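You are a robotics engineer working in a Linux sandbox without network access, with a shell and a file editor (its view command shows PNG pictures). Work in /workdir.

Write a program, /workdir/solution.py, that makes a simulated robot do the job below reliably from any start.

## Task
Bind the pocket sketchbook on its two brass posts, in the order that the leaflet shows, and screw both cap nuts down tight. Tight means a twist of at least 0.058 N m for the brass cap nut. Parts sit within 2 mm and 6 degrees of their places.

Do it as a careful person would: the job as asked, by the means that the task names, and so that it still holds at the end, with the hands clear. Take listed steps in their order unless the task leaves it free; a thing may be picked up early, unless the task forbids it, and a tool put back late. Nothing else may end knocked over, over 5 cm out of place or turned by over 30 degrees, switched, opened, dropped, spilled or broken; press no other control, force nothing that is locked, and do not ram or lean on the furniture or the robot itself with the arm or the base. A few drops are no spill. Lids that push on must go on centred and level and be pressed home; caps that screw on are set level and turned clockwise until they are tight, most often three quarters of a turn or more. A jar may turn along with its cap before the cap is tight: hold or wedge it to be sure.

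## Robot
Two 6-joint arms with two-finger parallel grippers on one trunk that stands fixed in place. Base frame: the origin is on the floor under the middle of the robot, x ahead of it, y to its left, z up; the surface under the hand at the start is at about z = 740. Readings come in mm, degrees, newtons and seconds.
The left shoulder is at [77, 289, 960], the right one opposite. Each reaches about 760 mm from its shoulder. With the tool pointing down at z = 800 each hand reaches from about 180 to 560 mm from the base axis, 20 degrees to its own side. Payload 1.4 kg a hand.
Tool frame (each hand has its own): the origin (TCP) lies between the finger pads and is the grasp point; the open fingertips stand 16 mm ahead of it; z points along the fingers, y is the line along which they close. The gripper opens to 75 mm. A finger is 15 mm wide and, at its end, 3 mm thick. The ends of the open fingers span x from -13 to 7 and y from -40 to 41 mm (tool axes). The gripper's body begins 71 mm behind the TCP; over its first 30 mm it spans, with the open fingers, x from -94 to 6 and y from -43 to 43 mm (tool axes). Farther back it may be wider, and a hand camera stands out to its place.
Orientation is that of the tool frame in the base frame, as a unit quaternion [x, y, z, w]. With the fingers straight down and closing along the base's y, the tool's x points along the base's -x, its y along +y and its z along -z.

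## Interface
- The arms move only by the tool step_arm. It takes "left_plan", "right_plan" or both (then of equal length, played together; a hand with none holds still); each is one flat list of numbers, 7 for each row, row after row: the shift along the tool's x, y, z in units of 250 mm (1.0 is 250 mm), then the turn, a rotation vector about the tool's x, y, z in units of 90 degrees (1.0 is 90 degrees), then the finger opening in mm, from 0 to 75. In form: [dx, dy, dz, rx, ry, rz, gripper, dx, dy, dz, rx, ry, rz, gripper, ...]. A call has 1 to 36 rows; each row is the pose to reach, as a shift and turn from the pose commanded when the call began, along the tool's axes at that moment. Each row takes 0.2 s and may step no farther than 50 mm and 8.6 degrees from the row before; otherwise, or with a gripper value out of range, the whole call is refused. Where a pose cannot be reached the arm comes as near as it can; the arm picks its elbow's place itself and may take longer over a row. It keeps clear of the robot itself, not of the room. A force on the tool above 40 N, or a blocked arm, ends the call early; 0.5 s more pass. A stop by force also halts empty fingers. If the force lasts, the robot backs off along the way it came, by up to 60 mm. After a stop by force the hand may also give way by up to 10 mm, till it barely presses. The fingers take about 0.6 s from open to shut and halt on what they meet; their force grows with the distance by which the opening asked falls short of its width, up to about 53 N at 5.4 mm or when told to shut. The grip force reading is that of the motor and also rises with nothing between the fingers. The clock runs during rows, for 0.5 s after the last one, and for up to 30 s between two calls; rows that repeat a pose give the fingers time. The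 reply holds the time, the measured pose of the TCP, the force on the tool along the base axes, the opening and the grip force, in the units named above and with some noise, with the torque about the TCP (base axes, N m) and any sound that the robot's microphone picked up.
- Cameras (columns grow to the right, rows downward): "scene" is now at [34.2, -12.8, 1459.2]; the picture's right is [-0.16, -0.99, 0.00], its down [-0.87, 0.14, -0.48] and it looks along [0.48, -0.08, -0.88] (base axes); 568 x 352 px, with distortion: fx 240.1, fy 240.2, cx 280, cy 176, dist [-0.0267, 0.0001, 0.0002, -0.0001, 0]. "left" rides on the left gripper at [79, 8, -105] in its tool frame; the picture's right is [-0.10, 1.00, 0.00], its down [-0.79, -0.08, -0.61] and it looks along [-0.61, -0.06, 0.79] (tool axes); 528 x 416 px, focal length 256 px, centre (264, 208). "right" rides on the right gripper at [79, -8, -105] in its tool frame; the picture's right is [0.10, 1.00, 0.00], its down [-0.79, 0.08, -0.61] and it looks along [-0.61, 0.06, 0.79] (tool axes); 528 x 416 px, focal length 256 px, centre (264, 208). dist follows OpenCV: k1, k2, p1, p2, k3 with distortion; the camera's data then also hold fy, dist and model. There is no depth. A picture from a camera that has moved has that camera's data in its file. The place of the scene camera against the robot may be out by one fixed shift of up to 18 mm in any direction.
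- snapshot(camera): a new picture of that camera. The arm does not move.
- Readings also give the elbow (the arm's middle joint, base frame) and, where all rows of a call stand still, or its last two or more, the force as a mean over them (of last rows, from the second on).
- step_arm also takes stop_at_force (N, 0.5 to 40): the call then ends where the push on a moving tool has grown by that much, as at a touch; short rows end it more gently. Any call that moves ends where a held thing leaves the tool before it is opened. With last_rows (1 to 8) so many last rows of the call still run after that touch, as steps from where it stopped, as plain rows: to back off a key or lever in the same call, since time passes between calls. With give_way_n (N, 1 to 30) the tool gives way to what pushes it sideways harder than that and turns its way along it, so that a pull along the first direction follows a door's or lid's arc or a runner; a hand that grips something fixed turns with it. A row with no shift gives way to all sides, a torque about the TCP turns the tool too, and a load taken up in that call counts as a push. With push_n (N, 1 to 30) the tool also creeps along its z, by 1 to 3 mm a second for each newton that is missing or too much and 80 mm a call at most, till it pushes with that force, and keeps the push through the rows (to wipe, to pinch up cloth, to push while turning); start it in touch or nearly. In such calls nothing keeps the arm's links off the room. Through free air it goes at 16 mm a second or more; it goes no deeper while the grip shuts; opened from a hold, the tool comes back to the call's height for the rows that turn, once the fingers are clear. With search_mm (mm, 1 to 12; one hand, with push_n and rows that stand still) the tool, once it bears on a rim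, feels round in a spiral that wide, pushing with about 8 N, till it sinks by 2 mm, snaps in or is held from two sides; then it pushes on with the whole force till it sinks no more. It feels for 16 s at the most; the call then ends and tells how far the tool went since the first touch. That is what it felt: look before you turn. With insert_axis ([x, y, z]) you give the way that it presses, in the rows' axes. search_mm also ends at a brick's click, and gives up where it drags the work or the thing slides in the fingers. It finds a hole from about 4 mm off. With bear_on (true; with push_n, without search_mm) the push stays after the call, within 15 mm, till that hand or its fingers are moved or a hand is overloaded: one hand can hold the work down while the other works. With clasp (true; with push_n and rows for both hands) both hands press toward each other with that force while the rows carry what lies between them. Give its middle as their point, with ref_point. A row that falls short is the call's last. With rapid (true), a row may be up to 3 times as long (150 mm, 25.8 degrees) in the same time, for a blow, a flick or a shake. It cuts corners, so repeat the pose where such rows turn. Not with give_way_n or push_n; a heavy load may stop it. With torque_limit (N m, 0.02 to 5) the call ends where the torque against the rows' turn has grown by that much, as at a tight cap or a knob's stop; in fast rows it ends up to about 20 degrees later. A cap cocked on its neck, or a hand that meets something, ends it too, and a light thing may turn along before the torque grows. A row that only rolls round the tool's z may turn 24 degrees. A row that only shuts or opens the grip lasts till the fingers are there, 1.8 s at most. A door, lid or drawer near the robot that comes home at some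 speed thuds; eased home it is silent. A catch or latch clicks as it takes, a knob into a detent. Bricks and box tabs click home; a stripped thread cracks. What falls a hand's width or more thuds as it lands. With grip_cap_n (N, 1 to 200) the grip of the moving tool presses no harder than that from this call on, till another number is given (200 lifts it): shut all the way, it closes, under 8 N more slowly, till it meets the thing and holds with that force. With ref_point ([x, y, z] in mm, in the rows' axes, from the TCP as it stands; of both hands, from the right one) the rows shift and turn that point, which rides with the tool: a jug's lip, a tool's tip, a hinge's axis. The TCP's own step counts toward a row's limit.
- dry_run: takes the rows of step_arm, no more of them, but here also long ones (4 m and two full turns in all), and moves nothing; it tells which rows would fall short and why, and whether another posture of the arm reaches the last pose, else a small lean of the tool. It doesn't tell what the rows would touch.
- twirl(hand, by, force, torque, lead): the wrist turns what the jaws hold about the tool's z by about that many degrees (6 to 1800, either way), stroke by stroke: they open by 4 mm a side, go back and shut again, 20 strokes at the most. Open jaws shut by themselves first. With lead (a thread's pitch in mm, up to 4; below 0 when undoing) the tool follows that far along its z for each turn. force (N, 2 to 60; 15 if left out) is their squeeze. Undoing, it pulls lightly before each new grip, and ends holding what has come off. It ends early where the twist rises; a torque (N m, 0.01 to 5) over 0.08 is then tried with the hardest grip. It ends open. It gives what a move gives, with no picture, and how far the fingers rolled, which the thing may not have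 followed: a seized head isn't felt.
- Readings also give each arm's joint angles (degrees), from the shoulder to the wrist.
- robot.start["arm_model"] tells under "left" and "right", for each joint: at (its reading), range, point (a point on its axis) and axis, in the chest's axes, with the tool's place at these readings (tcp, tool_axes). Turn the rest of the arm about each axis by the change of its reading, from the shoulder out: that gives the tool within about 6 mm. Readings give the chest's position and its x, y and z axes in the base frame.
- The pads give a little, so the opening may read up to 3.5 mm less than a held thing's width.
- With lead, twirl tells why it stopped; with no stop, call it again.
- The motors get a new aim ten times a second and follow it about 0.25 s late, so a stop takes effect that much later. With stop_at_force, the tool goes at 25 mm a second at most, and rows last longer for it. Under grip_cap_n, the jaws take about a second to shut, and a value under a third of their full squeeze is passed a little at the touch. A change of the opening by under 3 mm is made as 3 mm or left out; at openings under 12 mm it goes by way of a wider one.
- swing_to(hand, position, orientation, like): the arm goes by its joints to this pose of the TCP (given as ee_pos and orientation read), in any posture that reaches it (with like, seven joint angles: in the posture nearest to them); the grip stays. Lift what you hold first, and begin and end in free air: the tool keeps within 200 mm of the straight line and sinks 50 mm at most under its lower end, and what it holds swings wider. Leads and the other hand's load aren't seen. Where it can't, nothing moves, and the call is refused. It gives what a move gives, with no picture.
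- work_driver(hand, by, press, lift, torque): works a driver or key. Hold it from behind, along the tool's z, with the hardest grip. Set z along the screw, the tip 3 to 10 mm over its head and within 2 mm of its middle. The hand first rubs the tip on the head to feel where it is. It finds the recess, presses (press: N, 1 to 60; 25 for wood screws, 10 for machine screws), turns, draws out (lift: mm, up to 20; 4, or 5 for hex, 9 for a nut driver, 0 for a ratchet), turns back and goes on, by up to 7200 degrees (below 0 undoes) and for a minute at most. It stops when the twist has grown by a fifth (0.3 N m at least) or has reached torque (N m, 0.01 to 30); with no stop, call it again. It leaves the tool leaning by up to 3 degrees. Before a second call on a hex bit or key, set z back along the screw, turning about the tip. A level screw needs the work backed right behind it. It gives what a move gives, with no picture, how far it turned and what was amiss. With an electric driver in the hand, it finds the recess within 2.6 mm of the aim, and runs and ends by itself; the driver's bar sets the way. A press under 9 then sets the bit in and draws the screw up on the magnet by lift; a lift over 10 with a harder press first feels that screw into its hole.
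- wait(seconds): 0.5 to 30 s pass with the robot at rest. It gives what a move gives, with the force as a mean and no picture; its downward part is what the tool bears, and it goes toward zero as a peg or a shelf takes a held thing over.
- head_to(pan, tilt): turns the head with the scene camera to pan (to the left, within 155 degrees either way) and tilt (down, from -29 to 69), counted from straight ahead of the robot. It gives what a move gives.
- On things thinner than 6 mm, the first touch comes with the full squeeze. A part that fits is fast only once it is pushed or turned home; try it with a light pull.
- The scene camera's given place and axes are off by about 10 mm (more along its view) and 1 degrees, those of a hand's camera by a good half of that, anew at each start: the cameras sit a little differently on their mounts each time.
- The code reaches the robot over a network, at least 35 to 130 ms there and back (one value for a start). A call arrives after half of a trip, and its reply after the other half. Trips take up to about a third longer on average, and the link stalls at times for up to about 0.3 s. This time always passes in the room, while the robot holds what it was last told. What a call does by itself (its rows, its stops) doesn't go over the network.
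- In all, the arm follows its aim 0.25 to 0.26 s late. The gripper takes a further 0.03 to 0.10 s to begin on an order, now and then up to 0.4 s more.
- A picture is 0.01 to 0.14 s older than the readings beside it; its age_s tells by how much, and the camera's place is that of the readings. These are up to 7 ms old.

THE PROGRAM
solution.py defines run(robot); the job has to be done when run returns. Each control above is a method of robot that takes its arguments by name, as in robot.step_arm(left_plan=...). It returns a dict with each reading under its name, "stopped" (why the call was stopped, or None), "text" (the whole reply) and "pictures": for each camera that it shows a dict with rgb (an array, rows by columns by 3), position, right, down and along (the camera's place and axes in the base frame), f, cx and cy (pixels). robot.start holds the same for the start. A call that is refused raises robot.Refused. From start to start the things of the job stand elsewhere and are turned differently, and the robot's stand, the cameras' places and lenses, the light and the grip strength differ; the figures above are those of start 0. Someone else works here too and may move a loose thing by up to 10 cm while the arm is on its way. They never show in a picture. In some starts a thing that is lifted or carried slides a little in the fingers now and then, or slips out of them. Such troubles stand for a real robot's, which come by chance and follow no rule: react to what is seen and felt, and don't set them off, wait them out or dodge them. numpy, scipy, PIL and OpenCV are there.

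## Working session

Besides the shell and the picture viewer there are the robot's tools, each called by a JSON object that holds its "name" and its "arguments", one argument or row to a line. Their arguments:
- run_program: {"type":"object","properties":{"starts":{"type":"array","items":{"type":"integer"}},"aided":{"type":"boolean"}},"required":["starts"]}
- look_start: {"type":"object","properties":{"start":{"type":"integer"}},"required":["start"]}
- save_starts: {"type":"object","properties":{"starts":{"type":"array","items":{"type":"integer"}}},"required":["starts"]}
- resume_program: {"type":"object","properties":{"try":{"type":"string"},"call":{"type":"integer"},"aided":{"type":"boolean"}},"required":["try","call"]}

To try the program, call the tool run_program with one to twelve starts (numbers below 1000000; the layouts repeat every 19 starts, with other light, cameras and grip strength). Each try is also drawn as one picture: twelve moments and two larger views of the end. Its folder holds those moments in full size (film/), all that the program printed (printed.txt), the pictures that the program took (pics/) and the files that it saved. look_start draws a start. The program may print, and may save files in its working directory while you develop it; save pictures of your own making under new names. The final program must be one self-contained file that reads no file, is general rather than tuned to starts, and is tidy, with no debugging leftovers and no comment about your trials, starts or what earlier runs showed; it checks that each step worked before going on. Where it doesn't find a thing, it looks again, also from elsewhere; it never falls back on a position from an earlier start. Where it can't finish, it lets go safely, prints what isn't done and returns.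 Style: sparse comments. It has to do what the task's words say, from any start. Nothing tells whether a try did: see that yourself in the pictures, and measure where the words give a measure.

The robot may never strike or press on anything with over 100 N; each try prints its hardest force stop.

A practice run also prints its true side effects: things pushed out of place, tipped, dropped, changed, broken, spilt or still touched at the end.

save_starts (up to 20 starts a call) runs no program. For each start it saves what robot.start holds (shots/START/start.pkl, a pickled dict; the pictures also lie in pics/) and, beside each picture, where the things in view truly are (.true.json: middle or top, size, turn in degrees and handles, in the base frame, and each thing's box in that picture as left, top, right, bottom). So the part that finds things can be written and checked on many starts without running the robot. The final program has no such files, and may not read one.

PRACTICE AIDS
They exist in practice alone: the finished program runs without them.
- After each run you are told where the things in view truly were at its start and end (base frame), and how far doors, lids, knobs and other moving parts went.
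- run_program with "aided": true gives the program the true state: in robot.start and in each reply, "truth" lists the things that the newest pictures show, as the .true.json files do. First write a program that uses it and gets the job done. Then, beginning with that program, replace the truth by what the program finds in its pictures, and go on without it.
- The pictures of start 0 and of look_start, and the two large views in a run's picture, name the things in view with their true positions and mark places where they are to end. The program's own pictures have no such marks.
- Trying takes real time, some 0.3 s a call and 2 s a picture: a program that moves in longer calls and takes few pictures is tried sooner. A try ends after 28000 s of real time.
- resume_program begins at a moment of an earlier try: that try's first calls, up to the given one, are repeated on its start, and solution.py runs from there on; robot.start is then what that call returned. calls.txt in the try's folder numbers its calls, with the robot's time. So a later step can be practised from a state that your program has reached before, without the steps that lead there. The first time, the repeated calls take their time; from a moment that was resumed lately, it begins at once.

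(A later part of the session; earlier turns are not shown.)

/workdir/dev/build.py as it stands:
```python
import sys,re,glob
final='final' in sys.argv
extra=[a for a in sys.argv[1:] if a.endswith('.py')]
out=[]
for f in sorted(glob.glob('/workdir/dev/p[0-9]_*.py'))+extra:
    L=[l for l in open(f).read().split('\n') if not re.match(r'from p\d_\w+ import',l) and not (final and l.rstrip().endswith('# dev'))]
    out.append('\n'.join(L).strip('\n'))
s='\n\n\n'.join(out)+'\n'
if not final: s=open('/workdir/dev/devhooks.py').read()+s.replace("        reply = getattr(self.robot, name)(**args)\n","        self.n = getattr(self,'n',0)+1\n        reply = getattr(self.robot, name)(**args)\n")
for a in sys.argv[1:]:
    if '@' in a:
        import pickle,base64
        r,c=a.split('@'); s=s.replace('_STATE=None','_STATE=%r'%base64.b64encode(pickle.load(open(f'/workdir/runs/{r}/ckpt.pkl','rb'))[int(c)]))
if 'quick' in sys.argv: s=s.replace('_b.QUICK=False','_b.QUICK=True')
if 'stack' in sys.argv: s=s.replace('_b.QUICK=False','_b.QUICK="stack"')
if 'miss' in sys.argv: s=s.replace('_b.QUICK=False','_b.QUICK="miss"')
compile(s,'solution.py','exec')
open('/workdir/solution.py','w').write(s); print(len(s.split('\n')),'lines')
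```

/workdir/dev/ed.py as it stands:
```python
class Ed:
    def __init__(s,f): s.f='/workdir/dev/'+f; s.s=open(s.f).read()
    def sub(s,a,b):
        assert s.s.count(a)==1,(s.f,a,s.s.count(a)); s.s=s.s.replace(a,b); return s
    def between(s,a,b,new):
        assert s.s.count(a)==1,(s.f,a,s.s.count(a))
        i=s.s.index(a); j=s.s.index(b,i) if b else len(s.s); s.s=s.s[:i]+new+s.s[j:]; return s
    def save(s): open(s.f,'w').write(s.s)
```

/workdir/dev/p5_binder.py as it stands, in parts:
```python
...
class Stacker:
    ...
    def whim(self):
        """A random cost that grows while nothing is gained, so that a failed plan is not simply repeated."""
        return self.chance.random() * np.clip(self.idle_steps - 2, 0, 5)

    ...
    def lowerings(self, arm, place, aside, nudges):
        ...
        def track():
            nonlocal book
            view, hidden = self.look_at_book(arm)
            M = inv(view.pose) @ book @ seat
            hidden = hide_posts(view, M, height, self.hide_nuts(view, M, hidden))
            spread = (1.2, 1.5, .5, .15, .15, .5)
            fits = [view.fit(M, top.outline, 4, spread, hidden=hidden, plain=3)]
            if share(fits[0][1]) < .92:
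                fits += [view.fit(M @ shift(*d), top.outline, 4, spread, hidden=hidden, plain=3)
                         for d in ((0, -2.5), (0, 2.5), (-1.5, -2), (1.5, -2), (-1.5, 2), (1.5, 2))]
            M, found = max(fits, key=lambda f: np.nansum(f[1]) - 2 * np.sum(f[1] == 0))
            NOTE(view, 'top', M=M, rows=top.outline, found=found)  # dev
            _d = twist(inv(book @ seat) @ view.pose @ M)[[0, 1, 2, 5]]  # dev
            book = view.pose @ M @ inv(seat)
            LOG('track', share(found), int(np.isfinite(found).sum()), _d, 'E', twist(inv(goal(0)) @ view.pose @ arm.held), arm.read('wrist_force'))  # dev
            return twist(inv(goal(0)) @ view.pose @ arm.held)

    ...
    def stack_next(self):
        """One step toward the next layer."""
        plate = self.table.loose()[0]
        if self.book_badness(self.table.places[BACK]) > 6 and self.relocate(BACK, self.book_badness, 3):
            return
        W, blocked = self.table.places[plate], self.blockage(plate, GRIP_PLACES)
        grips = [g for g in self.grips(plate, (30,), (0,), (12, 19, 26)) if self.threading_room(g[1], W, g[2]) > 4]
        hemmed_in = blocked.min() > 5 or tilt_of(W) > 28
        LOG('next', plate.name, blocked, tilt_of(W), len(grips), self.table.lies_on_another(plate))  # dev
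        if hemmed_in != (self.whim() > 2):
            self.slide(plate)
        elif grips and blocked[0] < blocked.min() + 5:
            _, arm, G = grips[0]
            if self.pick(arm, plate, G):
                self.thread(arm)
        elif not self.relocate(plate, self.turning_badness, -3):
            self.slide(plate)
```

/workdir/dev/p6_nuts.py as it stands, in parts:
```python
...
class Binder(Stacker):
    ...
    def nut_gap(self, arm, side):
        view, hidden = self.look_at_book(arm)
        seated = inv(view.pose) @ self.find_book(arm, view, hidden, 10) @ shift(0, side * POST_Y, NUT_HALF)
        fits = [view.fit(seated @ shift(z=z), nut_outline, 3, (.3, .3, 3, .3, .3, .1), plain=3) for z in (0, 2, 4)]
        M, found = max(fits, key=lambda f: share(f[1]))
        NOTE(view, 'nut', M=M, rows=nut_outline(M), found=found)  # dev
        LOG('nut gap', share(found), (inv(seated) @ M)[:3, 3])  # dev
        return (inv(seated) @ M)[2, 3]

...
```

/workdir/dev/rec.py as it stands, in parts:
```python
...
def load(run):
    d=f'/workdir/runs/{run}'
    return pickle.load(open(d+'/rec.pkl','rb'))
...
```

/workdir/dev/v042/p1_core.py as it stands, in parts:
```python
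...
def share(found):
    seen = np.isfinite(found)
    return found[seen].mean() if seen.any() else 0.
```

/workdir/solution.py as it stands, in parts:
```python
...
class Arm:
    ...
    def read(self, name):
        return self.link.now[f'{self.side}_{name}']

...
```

```bash
cd /workdir/dev && python3 - <<'E'
from ed import Ed
e=Ed('p5_binder.py')
e.sub("if hemmed_in != (self.whim() > 2):","if hemmed_in != (self.whim() > (2 if hemmed_in else 4)):")
e.save()
E
mkdir -p v045 && cp p?_*.py v045/ && cd /workdir
python3 dev/build.py final && sed -n 1,545p solution.py
```

```text
1957 lines
"""Bind the pocket sketchbook: stack six parts on the two posts and screw both cap nuts down."""
from types import SimpleNamespace

import cv2
import numpy as np
from scipy.optimize import linear_sum_assignment
from scipy.spatial.transform import Rotation

UP = np.array([0., 0., 1.])


# ---------------------------------------------------------------- geometry (mm, degrees)

def frame(R=np.eye(3), t=(0, 0, 0)):
    M = np.eye(4)
    M[:3, :3], M[:3, 3] = R, t
    return M


def rot(v):
    return cv2.Rodrigues(np.radians(np.asarray(v, float)))[0]


def rotvec(R):
    return Rotation.from_matrix(R[:3, :3]).as_rotvec(degrees=True)


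def shift(x=0, y=0, z=0):
    return frame(t=(x, y, z))


def turn(x=0, y=0, z=0):
    return frame(rot((x, y, z)))


def flat(x, y, z, yaw=0):
    return frame(rot((0, 0, yaw)), (x, y, z))


def inv(M):
    return frame(M[:3, :3].T, -M[:3, :3].T @ M[:3, 3])


def apply(M, X):
    return np.asarray(X, float) @ M[:3, :3].T + M[:3, 3]


def norm(v):
    return np.linalg.norm(v, axis=-1)


def unit(v):
    return v / np.maximum(norm(v), 1e-9)[..., None]


def wrap(a):
    return (a + 180) % 360 - 180


def yaw_of(M):
    return np.degrees(np.arctan2(M[1, 0], M[0, 0]))


def tilt_of(M):
    return np.degrees(np.arccos(np.clip(M[2, 2], -1, 1)))


def levelled(M, z=None):
    return flat(M[0, 3], M[1, 3], M[2, 3] if z is None else z, yaw_of(M))


def twist(M):
    return np.r_[M[:3, 3], rotvec(M)]


def untwist(d):
    return frame(rot(d[3:]), d[:3])


def ramp(x, low, high):
    return np.clip((x - low) / (high - low), 0, 1)


def blur(image, across, down=0):
    return cv2.GaussianBlur(image, (0, 0), across, sigmaY=down)


def round_kernel(radius):
    return cv2.getStructuringElement(cv2.MORPH_ELLIPSE, (2 * int(radius) + 1,) * 2)


# ---------------------------------------------------------------- edge models and their fit to a picture
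# A model has a row for each edge sample: point, tangent, direction away from the plain side.

def line(a, b, out, step):
    a, b = np.asarray(a, float), np.asarray(b, float)
    n = max(1, int(round(norm(b - a) / step)))
    X = a + (np.arange(n)[:, None] + .5) / n * (b - a)
    return np.c_[X, np.tile(unit(b - a), (n, 1)), np.tile(out, (n, 1))]


def arc(centre, radius, angles, sense=1):
    a = np.radians(angles)
    radial = np.c_[np.cos(a), np.sin(a), 0 * a]
    return np.c_[centre + radius * radial, np.cross(UP, radial), sense * radial]


class View:
    """A picture, the pose of its camera, and the pixels that the hand hides."""

    def __init__(self, pic, pose=None):
        self.f, self.centre = pic['f'], np.array([pic['cx'], pic['cy']]) - .5
        rgb = np.ascontiguousarray(pic['rgb'][..., :3], np.uint8)
        if pic.get('dist') is not None:
            K = np.array([[self.f, 0, self.centre[0]], [0, pic.get('fy', self.f), self.centre[1]], [0, 0, 1]])
            square = K.copy()
            square[1, 1] = self.f
            rgb = cv2.undistort(rgb, K, np.array(pic['dist'], float), None, square)
        self.rgb = rgb.astype(np.float32)
        self.log = np.log(self.rgb + 30)
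        axes = Rotation.from_matrix(np.array([pic['right'], pic['down'], pic['along']]).T).as_matrix()
        self.given = frame(axes, pic['position'])
        self.pose = self.given if pose is None else pose
        self.hidden = np.zeros(rgb.shape[:2], np.uint8)

    def pixels(self, X):
        return X[..., :2] / np.maximum(X[..., 2:], 1) * self.f + self.centre

    def project(self, X):
        return self.pixels(apply(inv(self.pose), X))

    def ray(self, uv):
        d = (np.asarray(uv, float) - self.centre) / self.f
        return np.concatenate([d, np.ones_like(d[..., :1])], -1) @ self.pose[:3, :3].T

    def on_level(self, uv, z):
        d = self.ray(uv)
        return self.pose[:3, 3] + d * (z - self.pose[2, 3]) / np.minimum(d[..., 2:], -1e-3)

    def sample(self, image, uv, how=cv2.INTER_LINEAR):
        shape = uv.shape[:-1]
        uv = uv.reshape(shape[0], -1, 2).astype(np.float32)
        out = cv2.remap(image, uv, None, how, borderMode=cv2.BORDER_REPLICATE)
        return out.reshape(shape + image.shape[2:])

    def detail(self, uv):
        """The fine pattern at these pixels, without light and shade."""
        return self.sample(blur(self.log, 1.2) - blur(self.log, 6), uv)

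    def sees(self, uv, hidden=None):
        h, w = self.hidden.shape
        inside = (uv[..., 0] > 2) & (uv[..., 1] > 2) & (uv[..., 0] < w - 3) & (uv[..., 1] < h - 3)
        return inside & (self.sample(self.hidden if hidden is None else hidden, uv, cv2.INTER_NEAREST) == 0)

    def cover(self, mask, X, margin):
        """Mark the convex hull of camera-frame points in a mask."""
        hull = cv2.convexHull(np.clip(self.pixels(X), -3000, 3000).round().astype(np.int32))
        cv2.fillConvexPoly(mask, hull, 1)
        cv2.polylines(mask, [hull], True, 1, 2 * margin + 1)
        return mask

    def trace(self, M, model):
        """Pixels and outward normals of a model at the camera-frame pose M."""
        X = apply(M, model[:, :3])
        uv = self.pixels(X)
        along = self.pixels(X + .1 * model[:, 3:6] @ M[:3, :3].T) - uv
        out = self.pixels(X + .1 * model[:, 6:9] @ M[:3, :3].T) - uv
        n = unit(along[:, ::-1] * [1, -1])
        return uv, n * np.where((n * out).sum(1) < 0, -1, 1)[:, None]

    def edges(self, uv, n, reach, plain):
        """Offsets of the edges along each normal, weighted by strength and by an even surface behind them."""
        s = np.arange(-reach - plain - 1, reach + 1.6, .5)
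        P = uv[:, None] + s[:, None] * n[:, None]
        side = (n[:, ::-1] * [1, -1])[:, None]
        profile = sum(self.sample(self.rgb, P + k * side, cv2.INTER_CUBIC) for k in (-1, 0, 1)) / 3
        change = profile[:, 2:] - profile[:, :-2]
        g, contrast = norm(change), norm(change / (profile[:, 1:-1] + 30))
        m = int(2 * plain) + 1
        low, mid, high, strength = g[:, m - 1:-2], g[:, m:-1], g[:, m + 1:], contrast[:, m:-1]
        behind = np.max([contrast[:, m - k:-1 - k] for k in range(4, m)], 0)
        weight = ramp(strength, .03, .13) * strength ** 2 / (strength ** 2 + 3 * behind ** 2 + 1e-9)
        weight *= (mid >= low) & (mid > high)
        offset = s[m + 1:-2] + .25 * (low - high) / np.minimum(low - 2 * mid + high, -1e-6)
        best = np.argsort(-weight, 1)[:, :4]
        return np.take_along_axis(offset, best, 1), np.take_along_axis(weight, best, 1)

    def fit(self, M, model, reach, sigma, prior=None, hidden=None, plain=5):
        """Refine a camera-frame pose; sigma is the prior's spread along and about the model's axes.
        Returns the pose and, per sample, 1 (on an edge), 0 (not on one) or nan (out of sight)."""
        prior = M if prior is None else prior
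        info = np.diag(1 / np.array(sigma, float) ** 2)
        for span, widths in ((reach, np.geomspace(reach / 1.5, .9, 7)), (2.5, (.9, .6, .45, .4, .4))):
            rows = model(M) if callable(model) else model
            uv, n = self.trace(M, rows)
            seen = self.sees(uv, hidden)
            found = np.full(len(rows), np.nan)
            if seen.sum() < 4:
                return M, found
            uv, n, X = uv[seen], n[seen], rows[seen, :3]
            offset, weight = self.edges(uv, n, span, plain)
            for width in widths:
                Xc = apply(M, X)
                r = offset - ((self.pixels(Xc) - uv) * n).sum(1)[:, None]
                w = weight * np.exp(-.5 * (r / width) ** 2)
                w /= w.sum(1, keepdims=True) + .1
                pull = np.c_[n, -(n * Xc[:, :2]).sum(1) / Xc[:, 2]] * self.f / Xc[:, 2:] @ M[:3, :3]
                J = np.c_[pull, np.radians(np.cross(X, pull))] / (1.5 * width)
                H = J.T @ (J * w.sum(1)[:, None]) + info
                b = J.T @ (w * r).sum(1) / (1.5 * width) + info @ twist(inv(M) @ prior)
                M = M @ untwist(np.linalg.solve(H, b))
            found[seen] = ((weight > .08) & (abs(r) < .7)).any(1)
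        return M, found

    def align(self, poses, model, radius, hidden=None, darker=False):
        """Of these poses, each moved about in the picture, the one that lies best on edges."""
        image = blur(self.log, 1.5)
        gx, gy = cv2.Sobel(image, -1, 1, 0, scale=1 / 8), cv2.Sobel(image, -1, 0, 1, scale=1 / 8)
        steps = np.arange(-radius, radius + .1, 2.)
        moves = np.stack(np.meshgrid(steps, steps), -1).reshape(-1, 2)
        best = (-1, poses[0])
        for M in poses:
            uv, n = self.trace(M, model)
            P = uv + moves[:, None]
            g = self.sample(gx, P) * n[:, :1] + self.sample(gy, P) * n[:, 1:]
            g = g.sum(2) / 1.7 if darker else norm(g)
            seen = self.sees(P, hidden)
            score = (np.clip(g, -.1, .12) * seen).sum(1) / (seen.sum(1) + .2 * len(uv))
            k = score.argmax()
            if score[k] > best[0]:
                depth = apply(M, model[:, :3])[:, 2].mean()
                best = score[k], shift(*moves[k] * depth / self.f) @ M
        return best[1]


def share(found):
    seen = np.isfinite(found)
    return found[seen].mean() if seen.any() else 0.


# ---------------------------------------------------------------- the flat parts
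# A plate's frame: origin on its top face between the holes, x along it away from them, z up.

TABLE, BOARD, RIBS = 740., 746., 755.
POST_TOP, POST_Y, POST_R, HOLE_R, HOLE_IN = 785., 17., 2.5, 3., 11.


class Plate:
    def __init__(self, name, size, tint, tab=None):
        self.name, (self.length, self.width, self.thick) = name, size
        self.tint = np.array(tint, np.float32)
        self.end = self.length - HOLE_IN
        self.mid = self.length / 2 - HOLE_IN
        w, r = self.width / 2, 3.
        rows = [line((-HOLE_IN, r - w, 0), (-HOLE_IN, w - r, 0), (-1, 0, 0), 1.5)]
        for s in (-1, 1):
            rows.append(line((r - HOLE_IN, s * w, 0), (12, s * w, 0), (0, s, 0), 1))
            rows.append(line((12, s * w, 0), (self.end - r, s * w, 0), (0, s, 0), 3))
            rows.append(arc((r - HOLE_IN, s * (w - r), 0), r, s * np.array([110, 135, 160])))
        far = line((self.end, r - w, 0), (self.end, w - r, 0), (1, 0, 0), 2)
        if tab:
            far[:, 0] += HOLE_IN * (far[:, 1] * tab > 2)
            far = far[abs(far[:, 1] * tab - 2) > 2]
        self.outline = np.vstack(rows + [far])
        self.holes = np.vstack([arc((0, s * POST_Y, 0), HOLE_R, np.arange(0, 360, 24), -1) for s in (-1, 1)])
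        self.model = self.outline if name == 'back' else np.vstack([self.outline, self.holes])
        self.box = np.array([(x, y, z) for x in (-HOLE_IN, self.end + HOLE_IN * bool(tab))
                             for y in (-w, w) for z in (0, -self.thick)])
        self.face = np.array([(x, y, 0) for x in np.linspace(8, self.end - 8, 16) for y in np.linspace(-19, 19, 6)])

    def reversed(self, M):
        return M @ flat(2 * self.mid, 0, 0, 180)


BACK = Plate('back', (160, 56, 4), (-5, 3, 2))
BLACK = Plate('black page block', (157, 54, 8), (-1.5, -1.5, -1.5))
ORANGE = Plate('orange divider', (157, 54, 3), (3, 0, -3), tab=1)
KRAFT = Plate('kraft page block', (157, 54, 8), (6, 0, -6))
PINK = Plate('pink divider', (157, 54, 3), (5, -9, 4), tab=-1)
WHITE = Plate('white page block', (157, 54, 8), (1, 1.5, 2.5))
COVER = Plate('painted cover', (160, 56, 4), (-5, 5, 0))
ORDER = (BLACK, ORANGE, KRAFT, PINK, WHITE, COVER)


def hsv(rgb):
    out = cv2.cvtColor(np.asarray(rgb, np.float32).reshape(-1, 1, 3) / 255, cv2.COLOR_RGB2HSV)
    return np.moveaxis(out.reshape(np.shape(rgb)), -1, 0)


def looks_like(plate, view, M):
    """0 to 1: how well the colours at this camera-frame pose suit the plate."""
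    uv = view.pixels(apply(M, plate.face))
    rgb = view.sample(view.rgb, uv)[view.sees(uv)]
    if len(rgb) < 20:
        return 0.
    h, s, v = hsv(rgb)

    def hue(centre, width):
        return ramp(abs(wrap(h - centre)), width + 8, width)

    if plate in (BACK, COVER):
        green = np.mean(hue(175, 60) * ramp(s, .1, .2))
        spread = np.percentile(abs(wrap(h - np.median(h))), 70)
        return ramp(green, .25, .55) * (ramp(spread, 12, 6) if plate is BACK else ramp(spread, 6, 12))
    if plate is BLACK:
        return np.mean(ramp(s * v, .12, .06) * ramp(v, .6, .45))
    if plate is WHITE:
        return np.mean(ramp(s, .4, .15) * ramp(v, .25, .5))
    if plate is PINK:
        return np.mean(hue(335, 30) * ramp(s, .05, .2))
    warm = np.mean(hue(34, 16) * ramp(s, .15, .25))
    strong = np.median(s + .5 * np.maximum(v - .9, 0))
    orange = .5 + .5 * np.tanh((strong - .56) / .2)
    return warm * ramp(strong, .22, .34) * (.3 + .7 * (orange if plate is ORANGE else 1 - orange))


def rectangles(view, tint, size, centre, radius, crowded, step=2.5, count=6):
    """Level rectangles with more of this tint than their surroundings (in a crowd, more or less):
    (score, pose of the middle)."""
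    image = np.dstack([blur(view.log @ tint, .7), 1 - view.hidden.astype(np.float32)])
    K = np.array([[view.f, 0, view.centre[0]], [0, view.f, view.centre[1]], [0, 0, 1]])
    a, b = (int(round(v / 2 / step)) for v in size)
    r = int(radius / step)
    n = r + a + 8
    d = max(2, int(round(4.5 / step)))

    def part(image, x, y):
        return image[n - r + y:n + r + 1 + y, n - r + x:n + r + 1 + x]

    found = []
    for yaw in range(0, 180, 4):
        grid = flat(*centre, yaw) @ shift(-n * step, -n * step)
        H = K @ (inv(view.pose) @ grid)[:3, [0, 1, 3]] * [step, step, 1]
        top = cv2.warpPerspective(image, H, (2 * n + 1,) * 2, flags=cv2.INTER_LINEAR | cv2.WARP_INVERSE_MAP)
        top[..., 1] = top[..., 1] > .99
        top[..., 0] *= top[..., 1]
        along, across = cv2.blur(top, (a - 2, 2)), cv2.blur(top, (2, 2 * b - 4))
        sides = [(along, x, s * (b - d), x, s * (b + d)) for x in (-a // 2, a // 2) for s in (-1, 1)]
        sides += [(across, s * (a - d - 1), 0, s * (a + d + 1), 0) for s in (-1, 1)]
        total, weight, worst = 0, 0, 1
        for strip, x0, y0, x1, y1 in sides:
            inner, outer = part(strip, x0, y0), part(strip, x1, y1)
            seen = np.minimum(inner[..., 1], outer[..., 1]) > .3
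            step_up = np.tanh(inner[..., 0] / (inner[..., 1] + 1e-6) - outer[..., 0] / (outer[..., 1] + 1e-6))
            step_up = abs(step_up) if crowded else step_up
            total, weight = total + step_up * seen, weight + seen
            worst = np.minimum(worst, np.where(seen, step_up, .5))
        score = blur((.6 * total / (weight + .5) + .4 * worst).astype(np.float32) * (weight > 3), 1.2)
        for _ in range(count):
            _, best, _, (x, y) = cv2.minMaxLoc(score)
            found.append((best, flat(*centre, yaw) @ shift((x - r) * step, (y - r) * step)))
            cv2.circle(score, (x, y), b, -1, -1)
    kept = []
    for score, M in sorted(found, key=lambda item: -item[0]):
        if score > .1 and all(norm(M[:2, 3] - other[:2, 3]) > size[1] / 2 for _, other in kept):
            kept.append((score, M))
    return kept[:count]


def candidates(view, plate, centre, radius, crowded=False):
    """Likely level poses of a plate, best first; which end has the holes is left open."""
    out = []
    for score, M in rectangles(view, plate.tint, (plate.length, plate.width), centre, radius, crowded):
        M = M @ shift(-plate.mid)
        out.append((score * looks_like(plate, view, inv(view.pose) @ M), M))
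    return sorted((c for c in out if c[0] > .1), key=lambda c: -c[0])


def posts(height, sides=(-1, 1)):
    """Outline of the posts over a face that lies this far under their tips."""
    def model(M):
        eye, rows = inv(M)[:3, 3], [np.zeros((0, 9))]
        for s in sides:
            foot = np.array([0, s * POST_Y, 0])
            away = np.degrees(np.arctan2(foot[1] - eye[1], -eye[0]))
            rim = foot + (height - 1.2) * UP
            rows.append(arc(rim, POST_R - .2, away + np.arange(-80, 81, 20)))
            for side in (-90, 90):
                out = rot((0, 0, away + side))[:, 0]
                rows.append(line(foot + POST_R * out + 2 * UP, rim + POST_R * out, out, 2))
        rows = np.vstack(rows)
        rows[:, 6:] *= -1
        return rows
    return model


def hide_posts(view, M, height, mask):
    for s in (-1, 1):
        ring = arc((0, s * POST_Y, 0), POST_R, np.arange(0, 360, 45))[:, :3]
        view.cover(mask, apply(M, np.vstack([ring, ring + height * UP])), 2)
    return mask


def end_marks(view, plate, M):
    """How much of the holes (or posts) shows at the origin's end; nan where that end is out of sight."""
    if plate is BACK:
        found = view.fit(M, posts(POST_TOP - TABLE - BACK.thick), 3, (.5, .5, .5, 1.5, 1.5, .3), plain=3)[1]
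    else:
        found = view.fit(M, plate.holes, 2.5, (.5, .5, .1, .1, .1, .3), plain=3)[1]
    return share(found) if np.isfinite(found).mean() > .4 else np.nan


def settle(view, plate, guess, radius=10, leaning=False):
    """Fit a plate near a world pose, either way round: (quality, camera-frame pose, evidence for its way round)."""
    M = inv(view.pose) @ guess @ shift(plate.mid)
    tilts = [(a, b) for a in (-12, 0, 12) for b in (-7, 0, 7)] if leaning else [(0, 0)]
    poses = [M @ shift(z=z) @ turn(a, b, c) @ shift(-plate.mid)
             for z in (-10, 0, 10) for c in (-2.5, 0, 2.5) for a, b in tilts]
    M = view.align(poses, plate.outline[plate.outline[:, 0] <= plate.end][::3], radius)
    spread = (10, 10, 10, 6, 6, 5) if leaning else (10, 10, 10, 2, 2, 5)
    x = plate.outline[:, 0]
    weight = np.where(x >= plate.end, 1.5, np.where(x < 12, .5, 1))
    ways = []
    for start in (M, plate.reversed(M)):
        N = view.fit(start, plate.outline, 5, spread)[0]
        N, found = view.fit(N, plate.model, 3, spread, prior=start)
        found = found[:len(x)]
        seen = np.isfinite(found)
        quality = np.sum(found[seen] * weight[seen]) / max(weight[seen].sum(), .6 * weight.sum())
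        ways.append((quality * min(1, 2.5 * looks_like(plate, view, N)), N, end_marks(view, plate, N)))
    marks = np.nan_to_num([w[2] for w in ways], nan=.35) + [w[0] for w in ways]
    quality, N, _ = ways[int(marks[1] > marks[0] + .05)]
    return quality, N, np.ptp(marks)


def spot(view, plate, centre, radius, leaning, crowded=False):
    """Search a picture for a plate; gives a list of what settle gives, the likeliest first."""
    found = [settle(view, plate, M, 6, leaning) for _, M in candidates(view, plate, centre, radius, crowded)[:2]]
    return sorted((f for f in found if f[0] > .6), key=lambda f: -f[0] - looks_like(plate, view, f[1]))


# ---------------------------------------------------------------- the nuts
# A nut's frame: origin in its middle, z toward its closed end.

NUT_R, NUT_END, NUT_HALF, NUT_WALL = 7.5, 6.2, 6., 4.7
NUT_START, PITCH = 10.8, .8
NUT_SHAPE = np.vstack([arc(s * z * UP, r, np.arange(0, 360, 10))[:, :3]
                       for r, z in ((NUT_END, NUT_HALF), (NUT_R, NUT_WALL)) for s in (-1, 1)])
AXES = np.array([rot((0, 0, a)) @ rot((0, t, 0)) @ UP for t in range(0, 91, 6)
                 for a in np.linspace(0, 360, 1 + int(60 * np.sin(np.radians(t))), endpoint=False)])


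def nut_extent(across, along):
    """How far a nut reaches from its middle in a direction with these parts across and along its axis."""
    return np.maximum(NUT_R * across + NUT_WALL * along, NUT_END * across + NUT_HALF * along)


def nut_outline(M):
    """The nut's silhouette as a camera at this relative pose sees it."""
    X = apply(M, NUT_SHAPE)
    V = NUT_SHAPE[cv2.convexHull((1000 * X[:, :2] / X[:, 2:]).astype(np.float32), returnPoints=False).ravel()]
    V = np.vstack([V, V[:1]])
    ray = unit(inv(M)[:3, 3])
    run = np.r_[0, np.cumsum(norm(np.cross(np.diff(V, axis=0), ray)))]
    at = np.linspace(0, run[-1], 48, endpoint=False)
    P, Q, R = (np.c_[[np.interp(at + d, run, V[:, k], period=run[-1]) for k in range(3)]].T for d in (0, -.3, .3))
    return np.c_[P, unit(R - Q), unit(np.outer(P @ ray, ray) - P)]


NUT = SimpleNamespace(name='nut', width=2 * NUT_R, thick=NUT_HALF, box=NUT_SHAPE)


def yellowness(view):
    return np.log(blur(view.rgb, .6) + 10) @ np.float32([.7, 1.3, -2])


def brass_spots(view):
    """Round spots of a nut's size that are yellower than all around them: (strength, world point)."""
    log, yellow = np.log(blur(view.rgb, .6) + 10), yellowness(view)
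    painted = ramp(log[..., 1] - log[..., 0] + np.maximum(log[..., 2] - log[..., 1], 0), .2, .35)
    spots = []
    for r in (3, 4, 5, 7, 9, 12, 16):
        disc, wide, wider = (round_kernel(k * r) for k in (1, 1.5, 2))
        filled = cv2.morphologyEx(yellow, cv2.MORPH_CLOSE, disc)
        top = np.tanh(2 * cv2.morphologyEx(filled, cv2.MORPH_TOPHAT, wide))
        ring = wider - np.pad(wide, (len(wider) - len(wide)) // 2)
        score = cv2.filter2D(top, -1, disc / disc.sum()) - cv2.filter2D(1.5 * top + painted, -1, ring / ring.sum())
        for v, u in np.argwhere((score > .4) & (score == cv2.dilate(score, wide)) & (view.hidden == 0)):
            X = view.on_level((u, v), BOARD + 3)
            if .75 < NUT_R * view.f / apply(inv(view.pose), X)[2] / r < 1.4:
                spots.append((score[v, u], X))
    kept = []
    for score, X in sorted(spots, key=lambda item: -item[0]):
        if all(norm(X - other) > 12 for _, other in kept):
            kept.append((score, X))
    return kept


class Sighting:
    """A loose nut near a world point, in one picture: its middle, and the misfit of each of the AXES."""

    def __init__(self, view, X):
        self.view, self.ray = view, unit(X - view.pose[:3, 3])
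        across = unit(np.cross(self.ray, view.pose[:3, 0]))
        spokes = np.array([rot(a * self.ray) @ across for a in np.arange(0, 360, 7.5)])
        radii, yellow = np.arange(2, 15, .15), yellowness(view)
        for spread in (8, 8, 4, 3, 3):
            uv = view.project(X + radii[:, None] * spokes[:, None])
            fall = -blur(np.gradient(view.sample(yellow, uv, cv2.INTER_CUBIC), axis=1), 3, .5)
            fall = np.maximum(fall, 0) * np.exp(-((radii - 8.1) / spread) ** 2) + 1e-9
            rgb = blur(view.sample(view.rgb, uv, cv2.INTER_CUBIC), 1.5, .5)
            r = radii[(fall * norm(np.gradient(rgb, axis=1)) ** (spread < 8)).argmax(1)]
            weight = np.minimum(fall.max(1) / np.median(fall.max(1)), 1) * view.sees(uv[:, radii < 10]).all(1)
            weight, odd, d = weight * np.roll(weight, 24), (r - np.roll(r, 24)) / 2, np.zeros(3)
            for _ in range(5):
                w = weight / (1 + ((odd - spokes @ d) / .5) ** 2)
                d = np.linalg.lstsq(spokes * w[:, None], odd * w, rcond=1e-3)[0]
            X = X + d
        self.X, self.ray = X, unit(X - view.pose[:3, 3])
        along = abs(AXES @ spokes.T)
        support = nut_extent(np.sqrt(1 - along ** 2), along)
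        miss = r - spokes @ d - (support[:, None] / np.maximum(spokes @ spokes.T, 1e-3)).min(2)
        size = np.median(miss, 1)
        outline = (np.log1p(((miss - size[:, None]) / .2) ** 2) @ weight + 9) / (weight.sum() + 1) + (size / .8) ** 2
        rim, normal = self.end_face(AXES, NUT_END, np.arange(-70, 71, 10))
        inner, outer = (view.sample(view.log, view.project(rim + k * normal), cv2.INTER_CUBIC) for k in (-.5, .5))
        contrast = np.sqrt(norm(inner - outer)).mean(1) + 1e-9
        self.misfit = outline + 2 * (1 - contrast / contrast.max())

    def end_face(self, axes, radius, angles):
        """For each axis, points of a circle on the end that shows, and the circle's normals in the picture."""
        facing = axes * np.where(axes @ self.ray > 0, -1, 1)[:, None]
        side = unit(np.cross(facing, self.ray))
        a = np.radians(angles)[:, None]
        out = np.cos(a) * np.cross(facing, side)[:, None] + np.sin(a) * side[:, None]
        normals = unit(np.cross(np.cross(facing[:, None], out), self.ray))
        return self.X + NUT_HALF * facing[:, None] + radius * out, normals

    def closed_end(self, axis):
        """Evidence that the axis points to the closed end: the open one shows a dark bore."""
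        bore, ring = (np.median(self.view.sample(self.view.rgb.sum(2), self.view.project(
            self.end_face(axis[None], radius, np.arange(0, 360, 30))[0]))) for radius in (1, 4.5))
        return -np.sign(axis @ self.ray) * ramp(abs(axis @ self.ray), .25, .6) * np.clip(bore / ring - .8, -.2, .2)


# ---------------------------------------------------------------- an arm with its camera

DOWN, CARRY = turn(y=180), 828.
FRICTION = np.array([.17, .34, .24, .22, .2, .17])
MOST = np.array([180, 180, 180, 100.5, 85, 180])
SWING = np.array([.9, 1.2, -1, 1.2, .7, .7])
# Corners of a finger's outline in the tool frame, y counted outward from its pad.
FINGER = np.array([(5.6, .1, 16), (6.5, 2.6, 16), (6.7, 7.45, -11.5), (7, 21.2, -45),
                   (-6.8, -.1, 14.1), (-49.6, 2, -36)])
FINGER_ROOT = np.array([(7, 0, -62), (7, 27, -62), (-70, 0, -62)])
```

```bash
cd /workdir && python3 - <<'E'
import ast,re,collections
s=open('solution.py').read(); t=ast.parse(s)
print('long',[i+1 for i,l in enumerate(s.split('\n')) if len(l)>120])
words=collections.Counter(re.findall(r'[A-Za-z_]\w*',s))
defs=set()
for n in ast.walk(t):
    if isinstance(n,(ast.FunctionDef,ast.ClassDef)): defs.add(n.name)
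    if isinstance(n,ast.Name) and isinstance(n.ctx,ast.Store): defs.add(n.id)
    if isinstance(n,ast.Attribute) and isinstance(n.ctx,ast.Store): defs.add(n.attr)
print('once',[d for d in defs if words[d]<2])
for f in ast.walk(t):
    if isinstance(f,ast.FunctionDef):
        st={n.id for n in ast.walk(f) if isinstance(n,ast.Name) and isinstance(n.ctx,ast.Store)}|{a.arg for a in f.args.args}
        ld={n.id for n in ast.walk(f) if isinstance(n,ast.Name) and isinstance(n.ctx,ast.Load)}
        if st-ld-{'_','self'}: print(f.name,st-ld-{'_','self'})
print([w for w in ('LOG','NOTE','REC','QUICK','TRUTH','truth','open','pickle','CKPT','SAVE') if words[w]])
print([l.strip() for l in s.split('\n') if 'print(' in l])
E
python3 - <<'E'
import cv2,json,numpy as np
ims=[]
for n in range(19):
    im=cv2.imread(f'/workdir/shots/{n}/pics/000_scene.png'); j=json.load(open(f'/workdir/shots/{n}/pics/000_scene.true.json'))
    ims.append(cv2.resize(im[0:150,140:370],None,fx=1.1,fy=1.1))
ims.append(0*ims[0])
cv2.imwrite('/workdir/tmp/a.png',np.vstack([np.hstack(ims[k:k+5]) for k in range(0,20,5)]))
E
```

```text
long []
once []
lowerings {'found'}
nut_gap {'found'}
track {'found'}
['open']
["print(f'A nut is down on the cover and tight at {max(firm):.2f} N m.')", "print(f'Taking a new look, as {trouble}.')", "print(f'The hands could not be cleared: {trouble}.')", "print('Not done: ' + '; '.join(binder.missing()) + '.' if binder.missing() else 'The sketchbook is bound.')"]
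```

View /workdir/tmp/a.png

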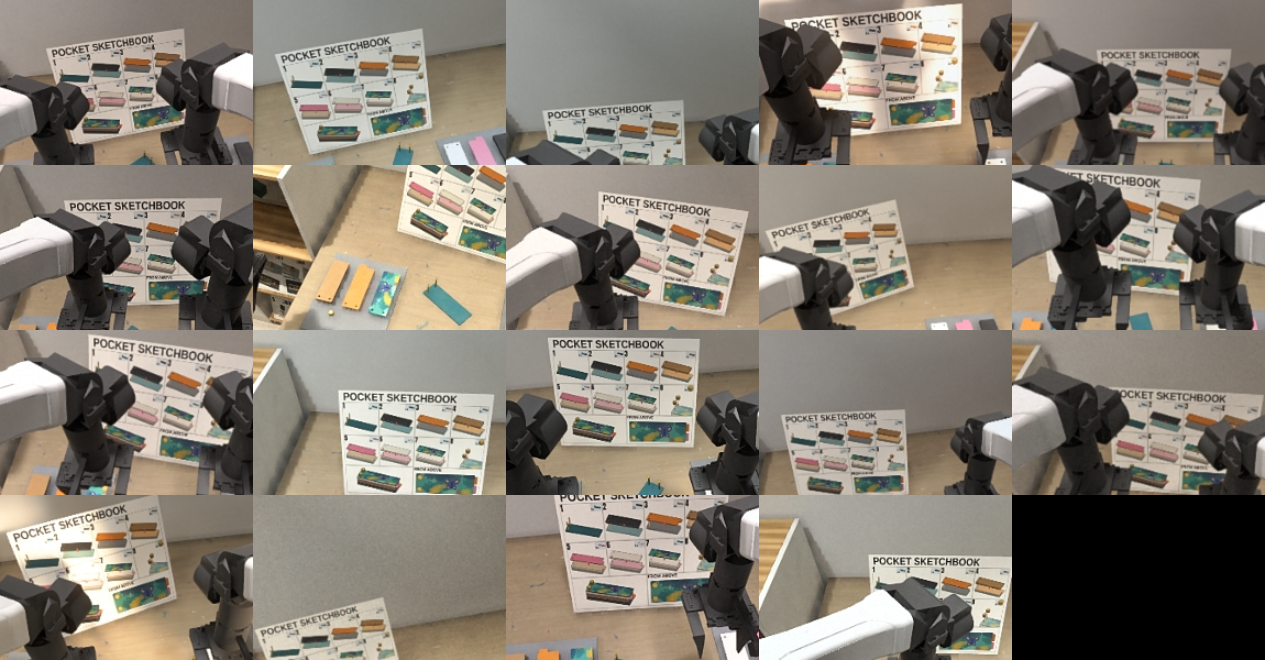

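```bash
cd /workdir/dev && python3 - <<'E'
from ed import Ed
e=Ed('p5_binder.py')
e.sub("""            M, found = max(fits, key=lambda f: np.nansum(f[1]) - 2 * np.sum(f[1] == 0))
""","""            M = max(fits, key=lambda f: np.nansum(f[1]) - 2 * np.sum(f[1] == 0))[0]
            found = next(f[1] for f in fits if f[0] is M)  # dev
""")
e.save()
e=Ed('p6_nuts.py')
e.sub("""        M, found = max(fits, key=lambda f: share(f[1]))
""","""        M = max(fits, key=lambda f: share(f[1]))[0]
        found = next(f[1] for f in fits if f[0] is M)  # dev
""")
e.save()
E
cp p?_*.py v045/; cd /workdir && python3 dev/build.py
```

```text
2067 lines
```

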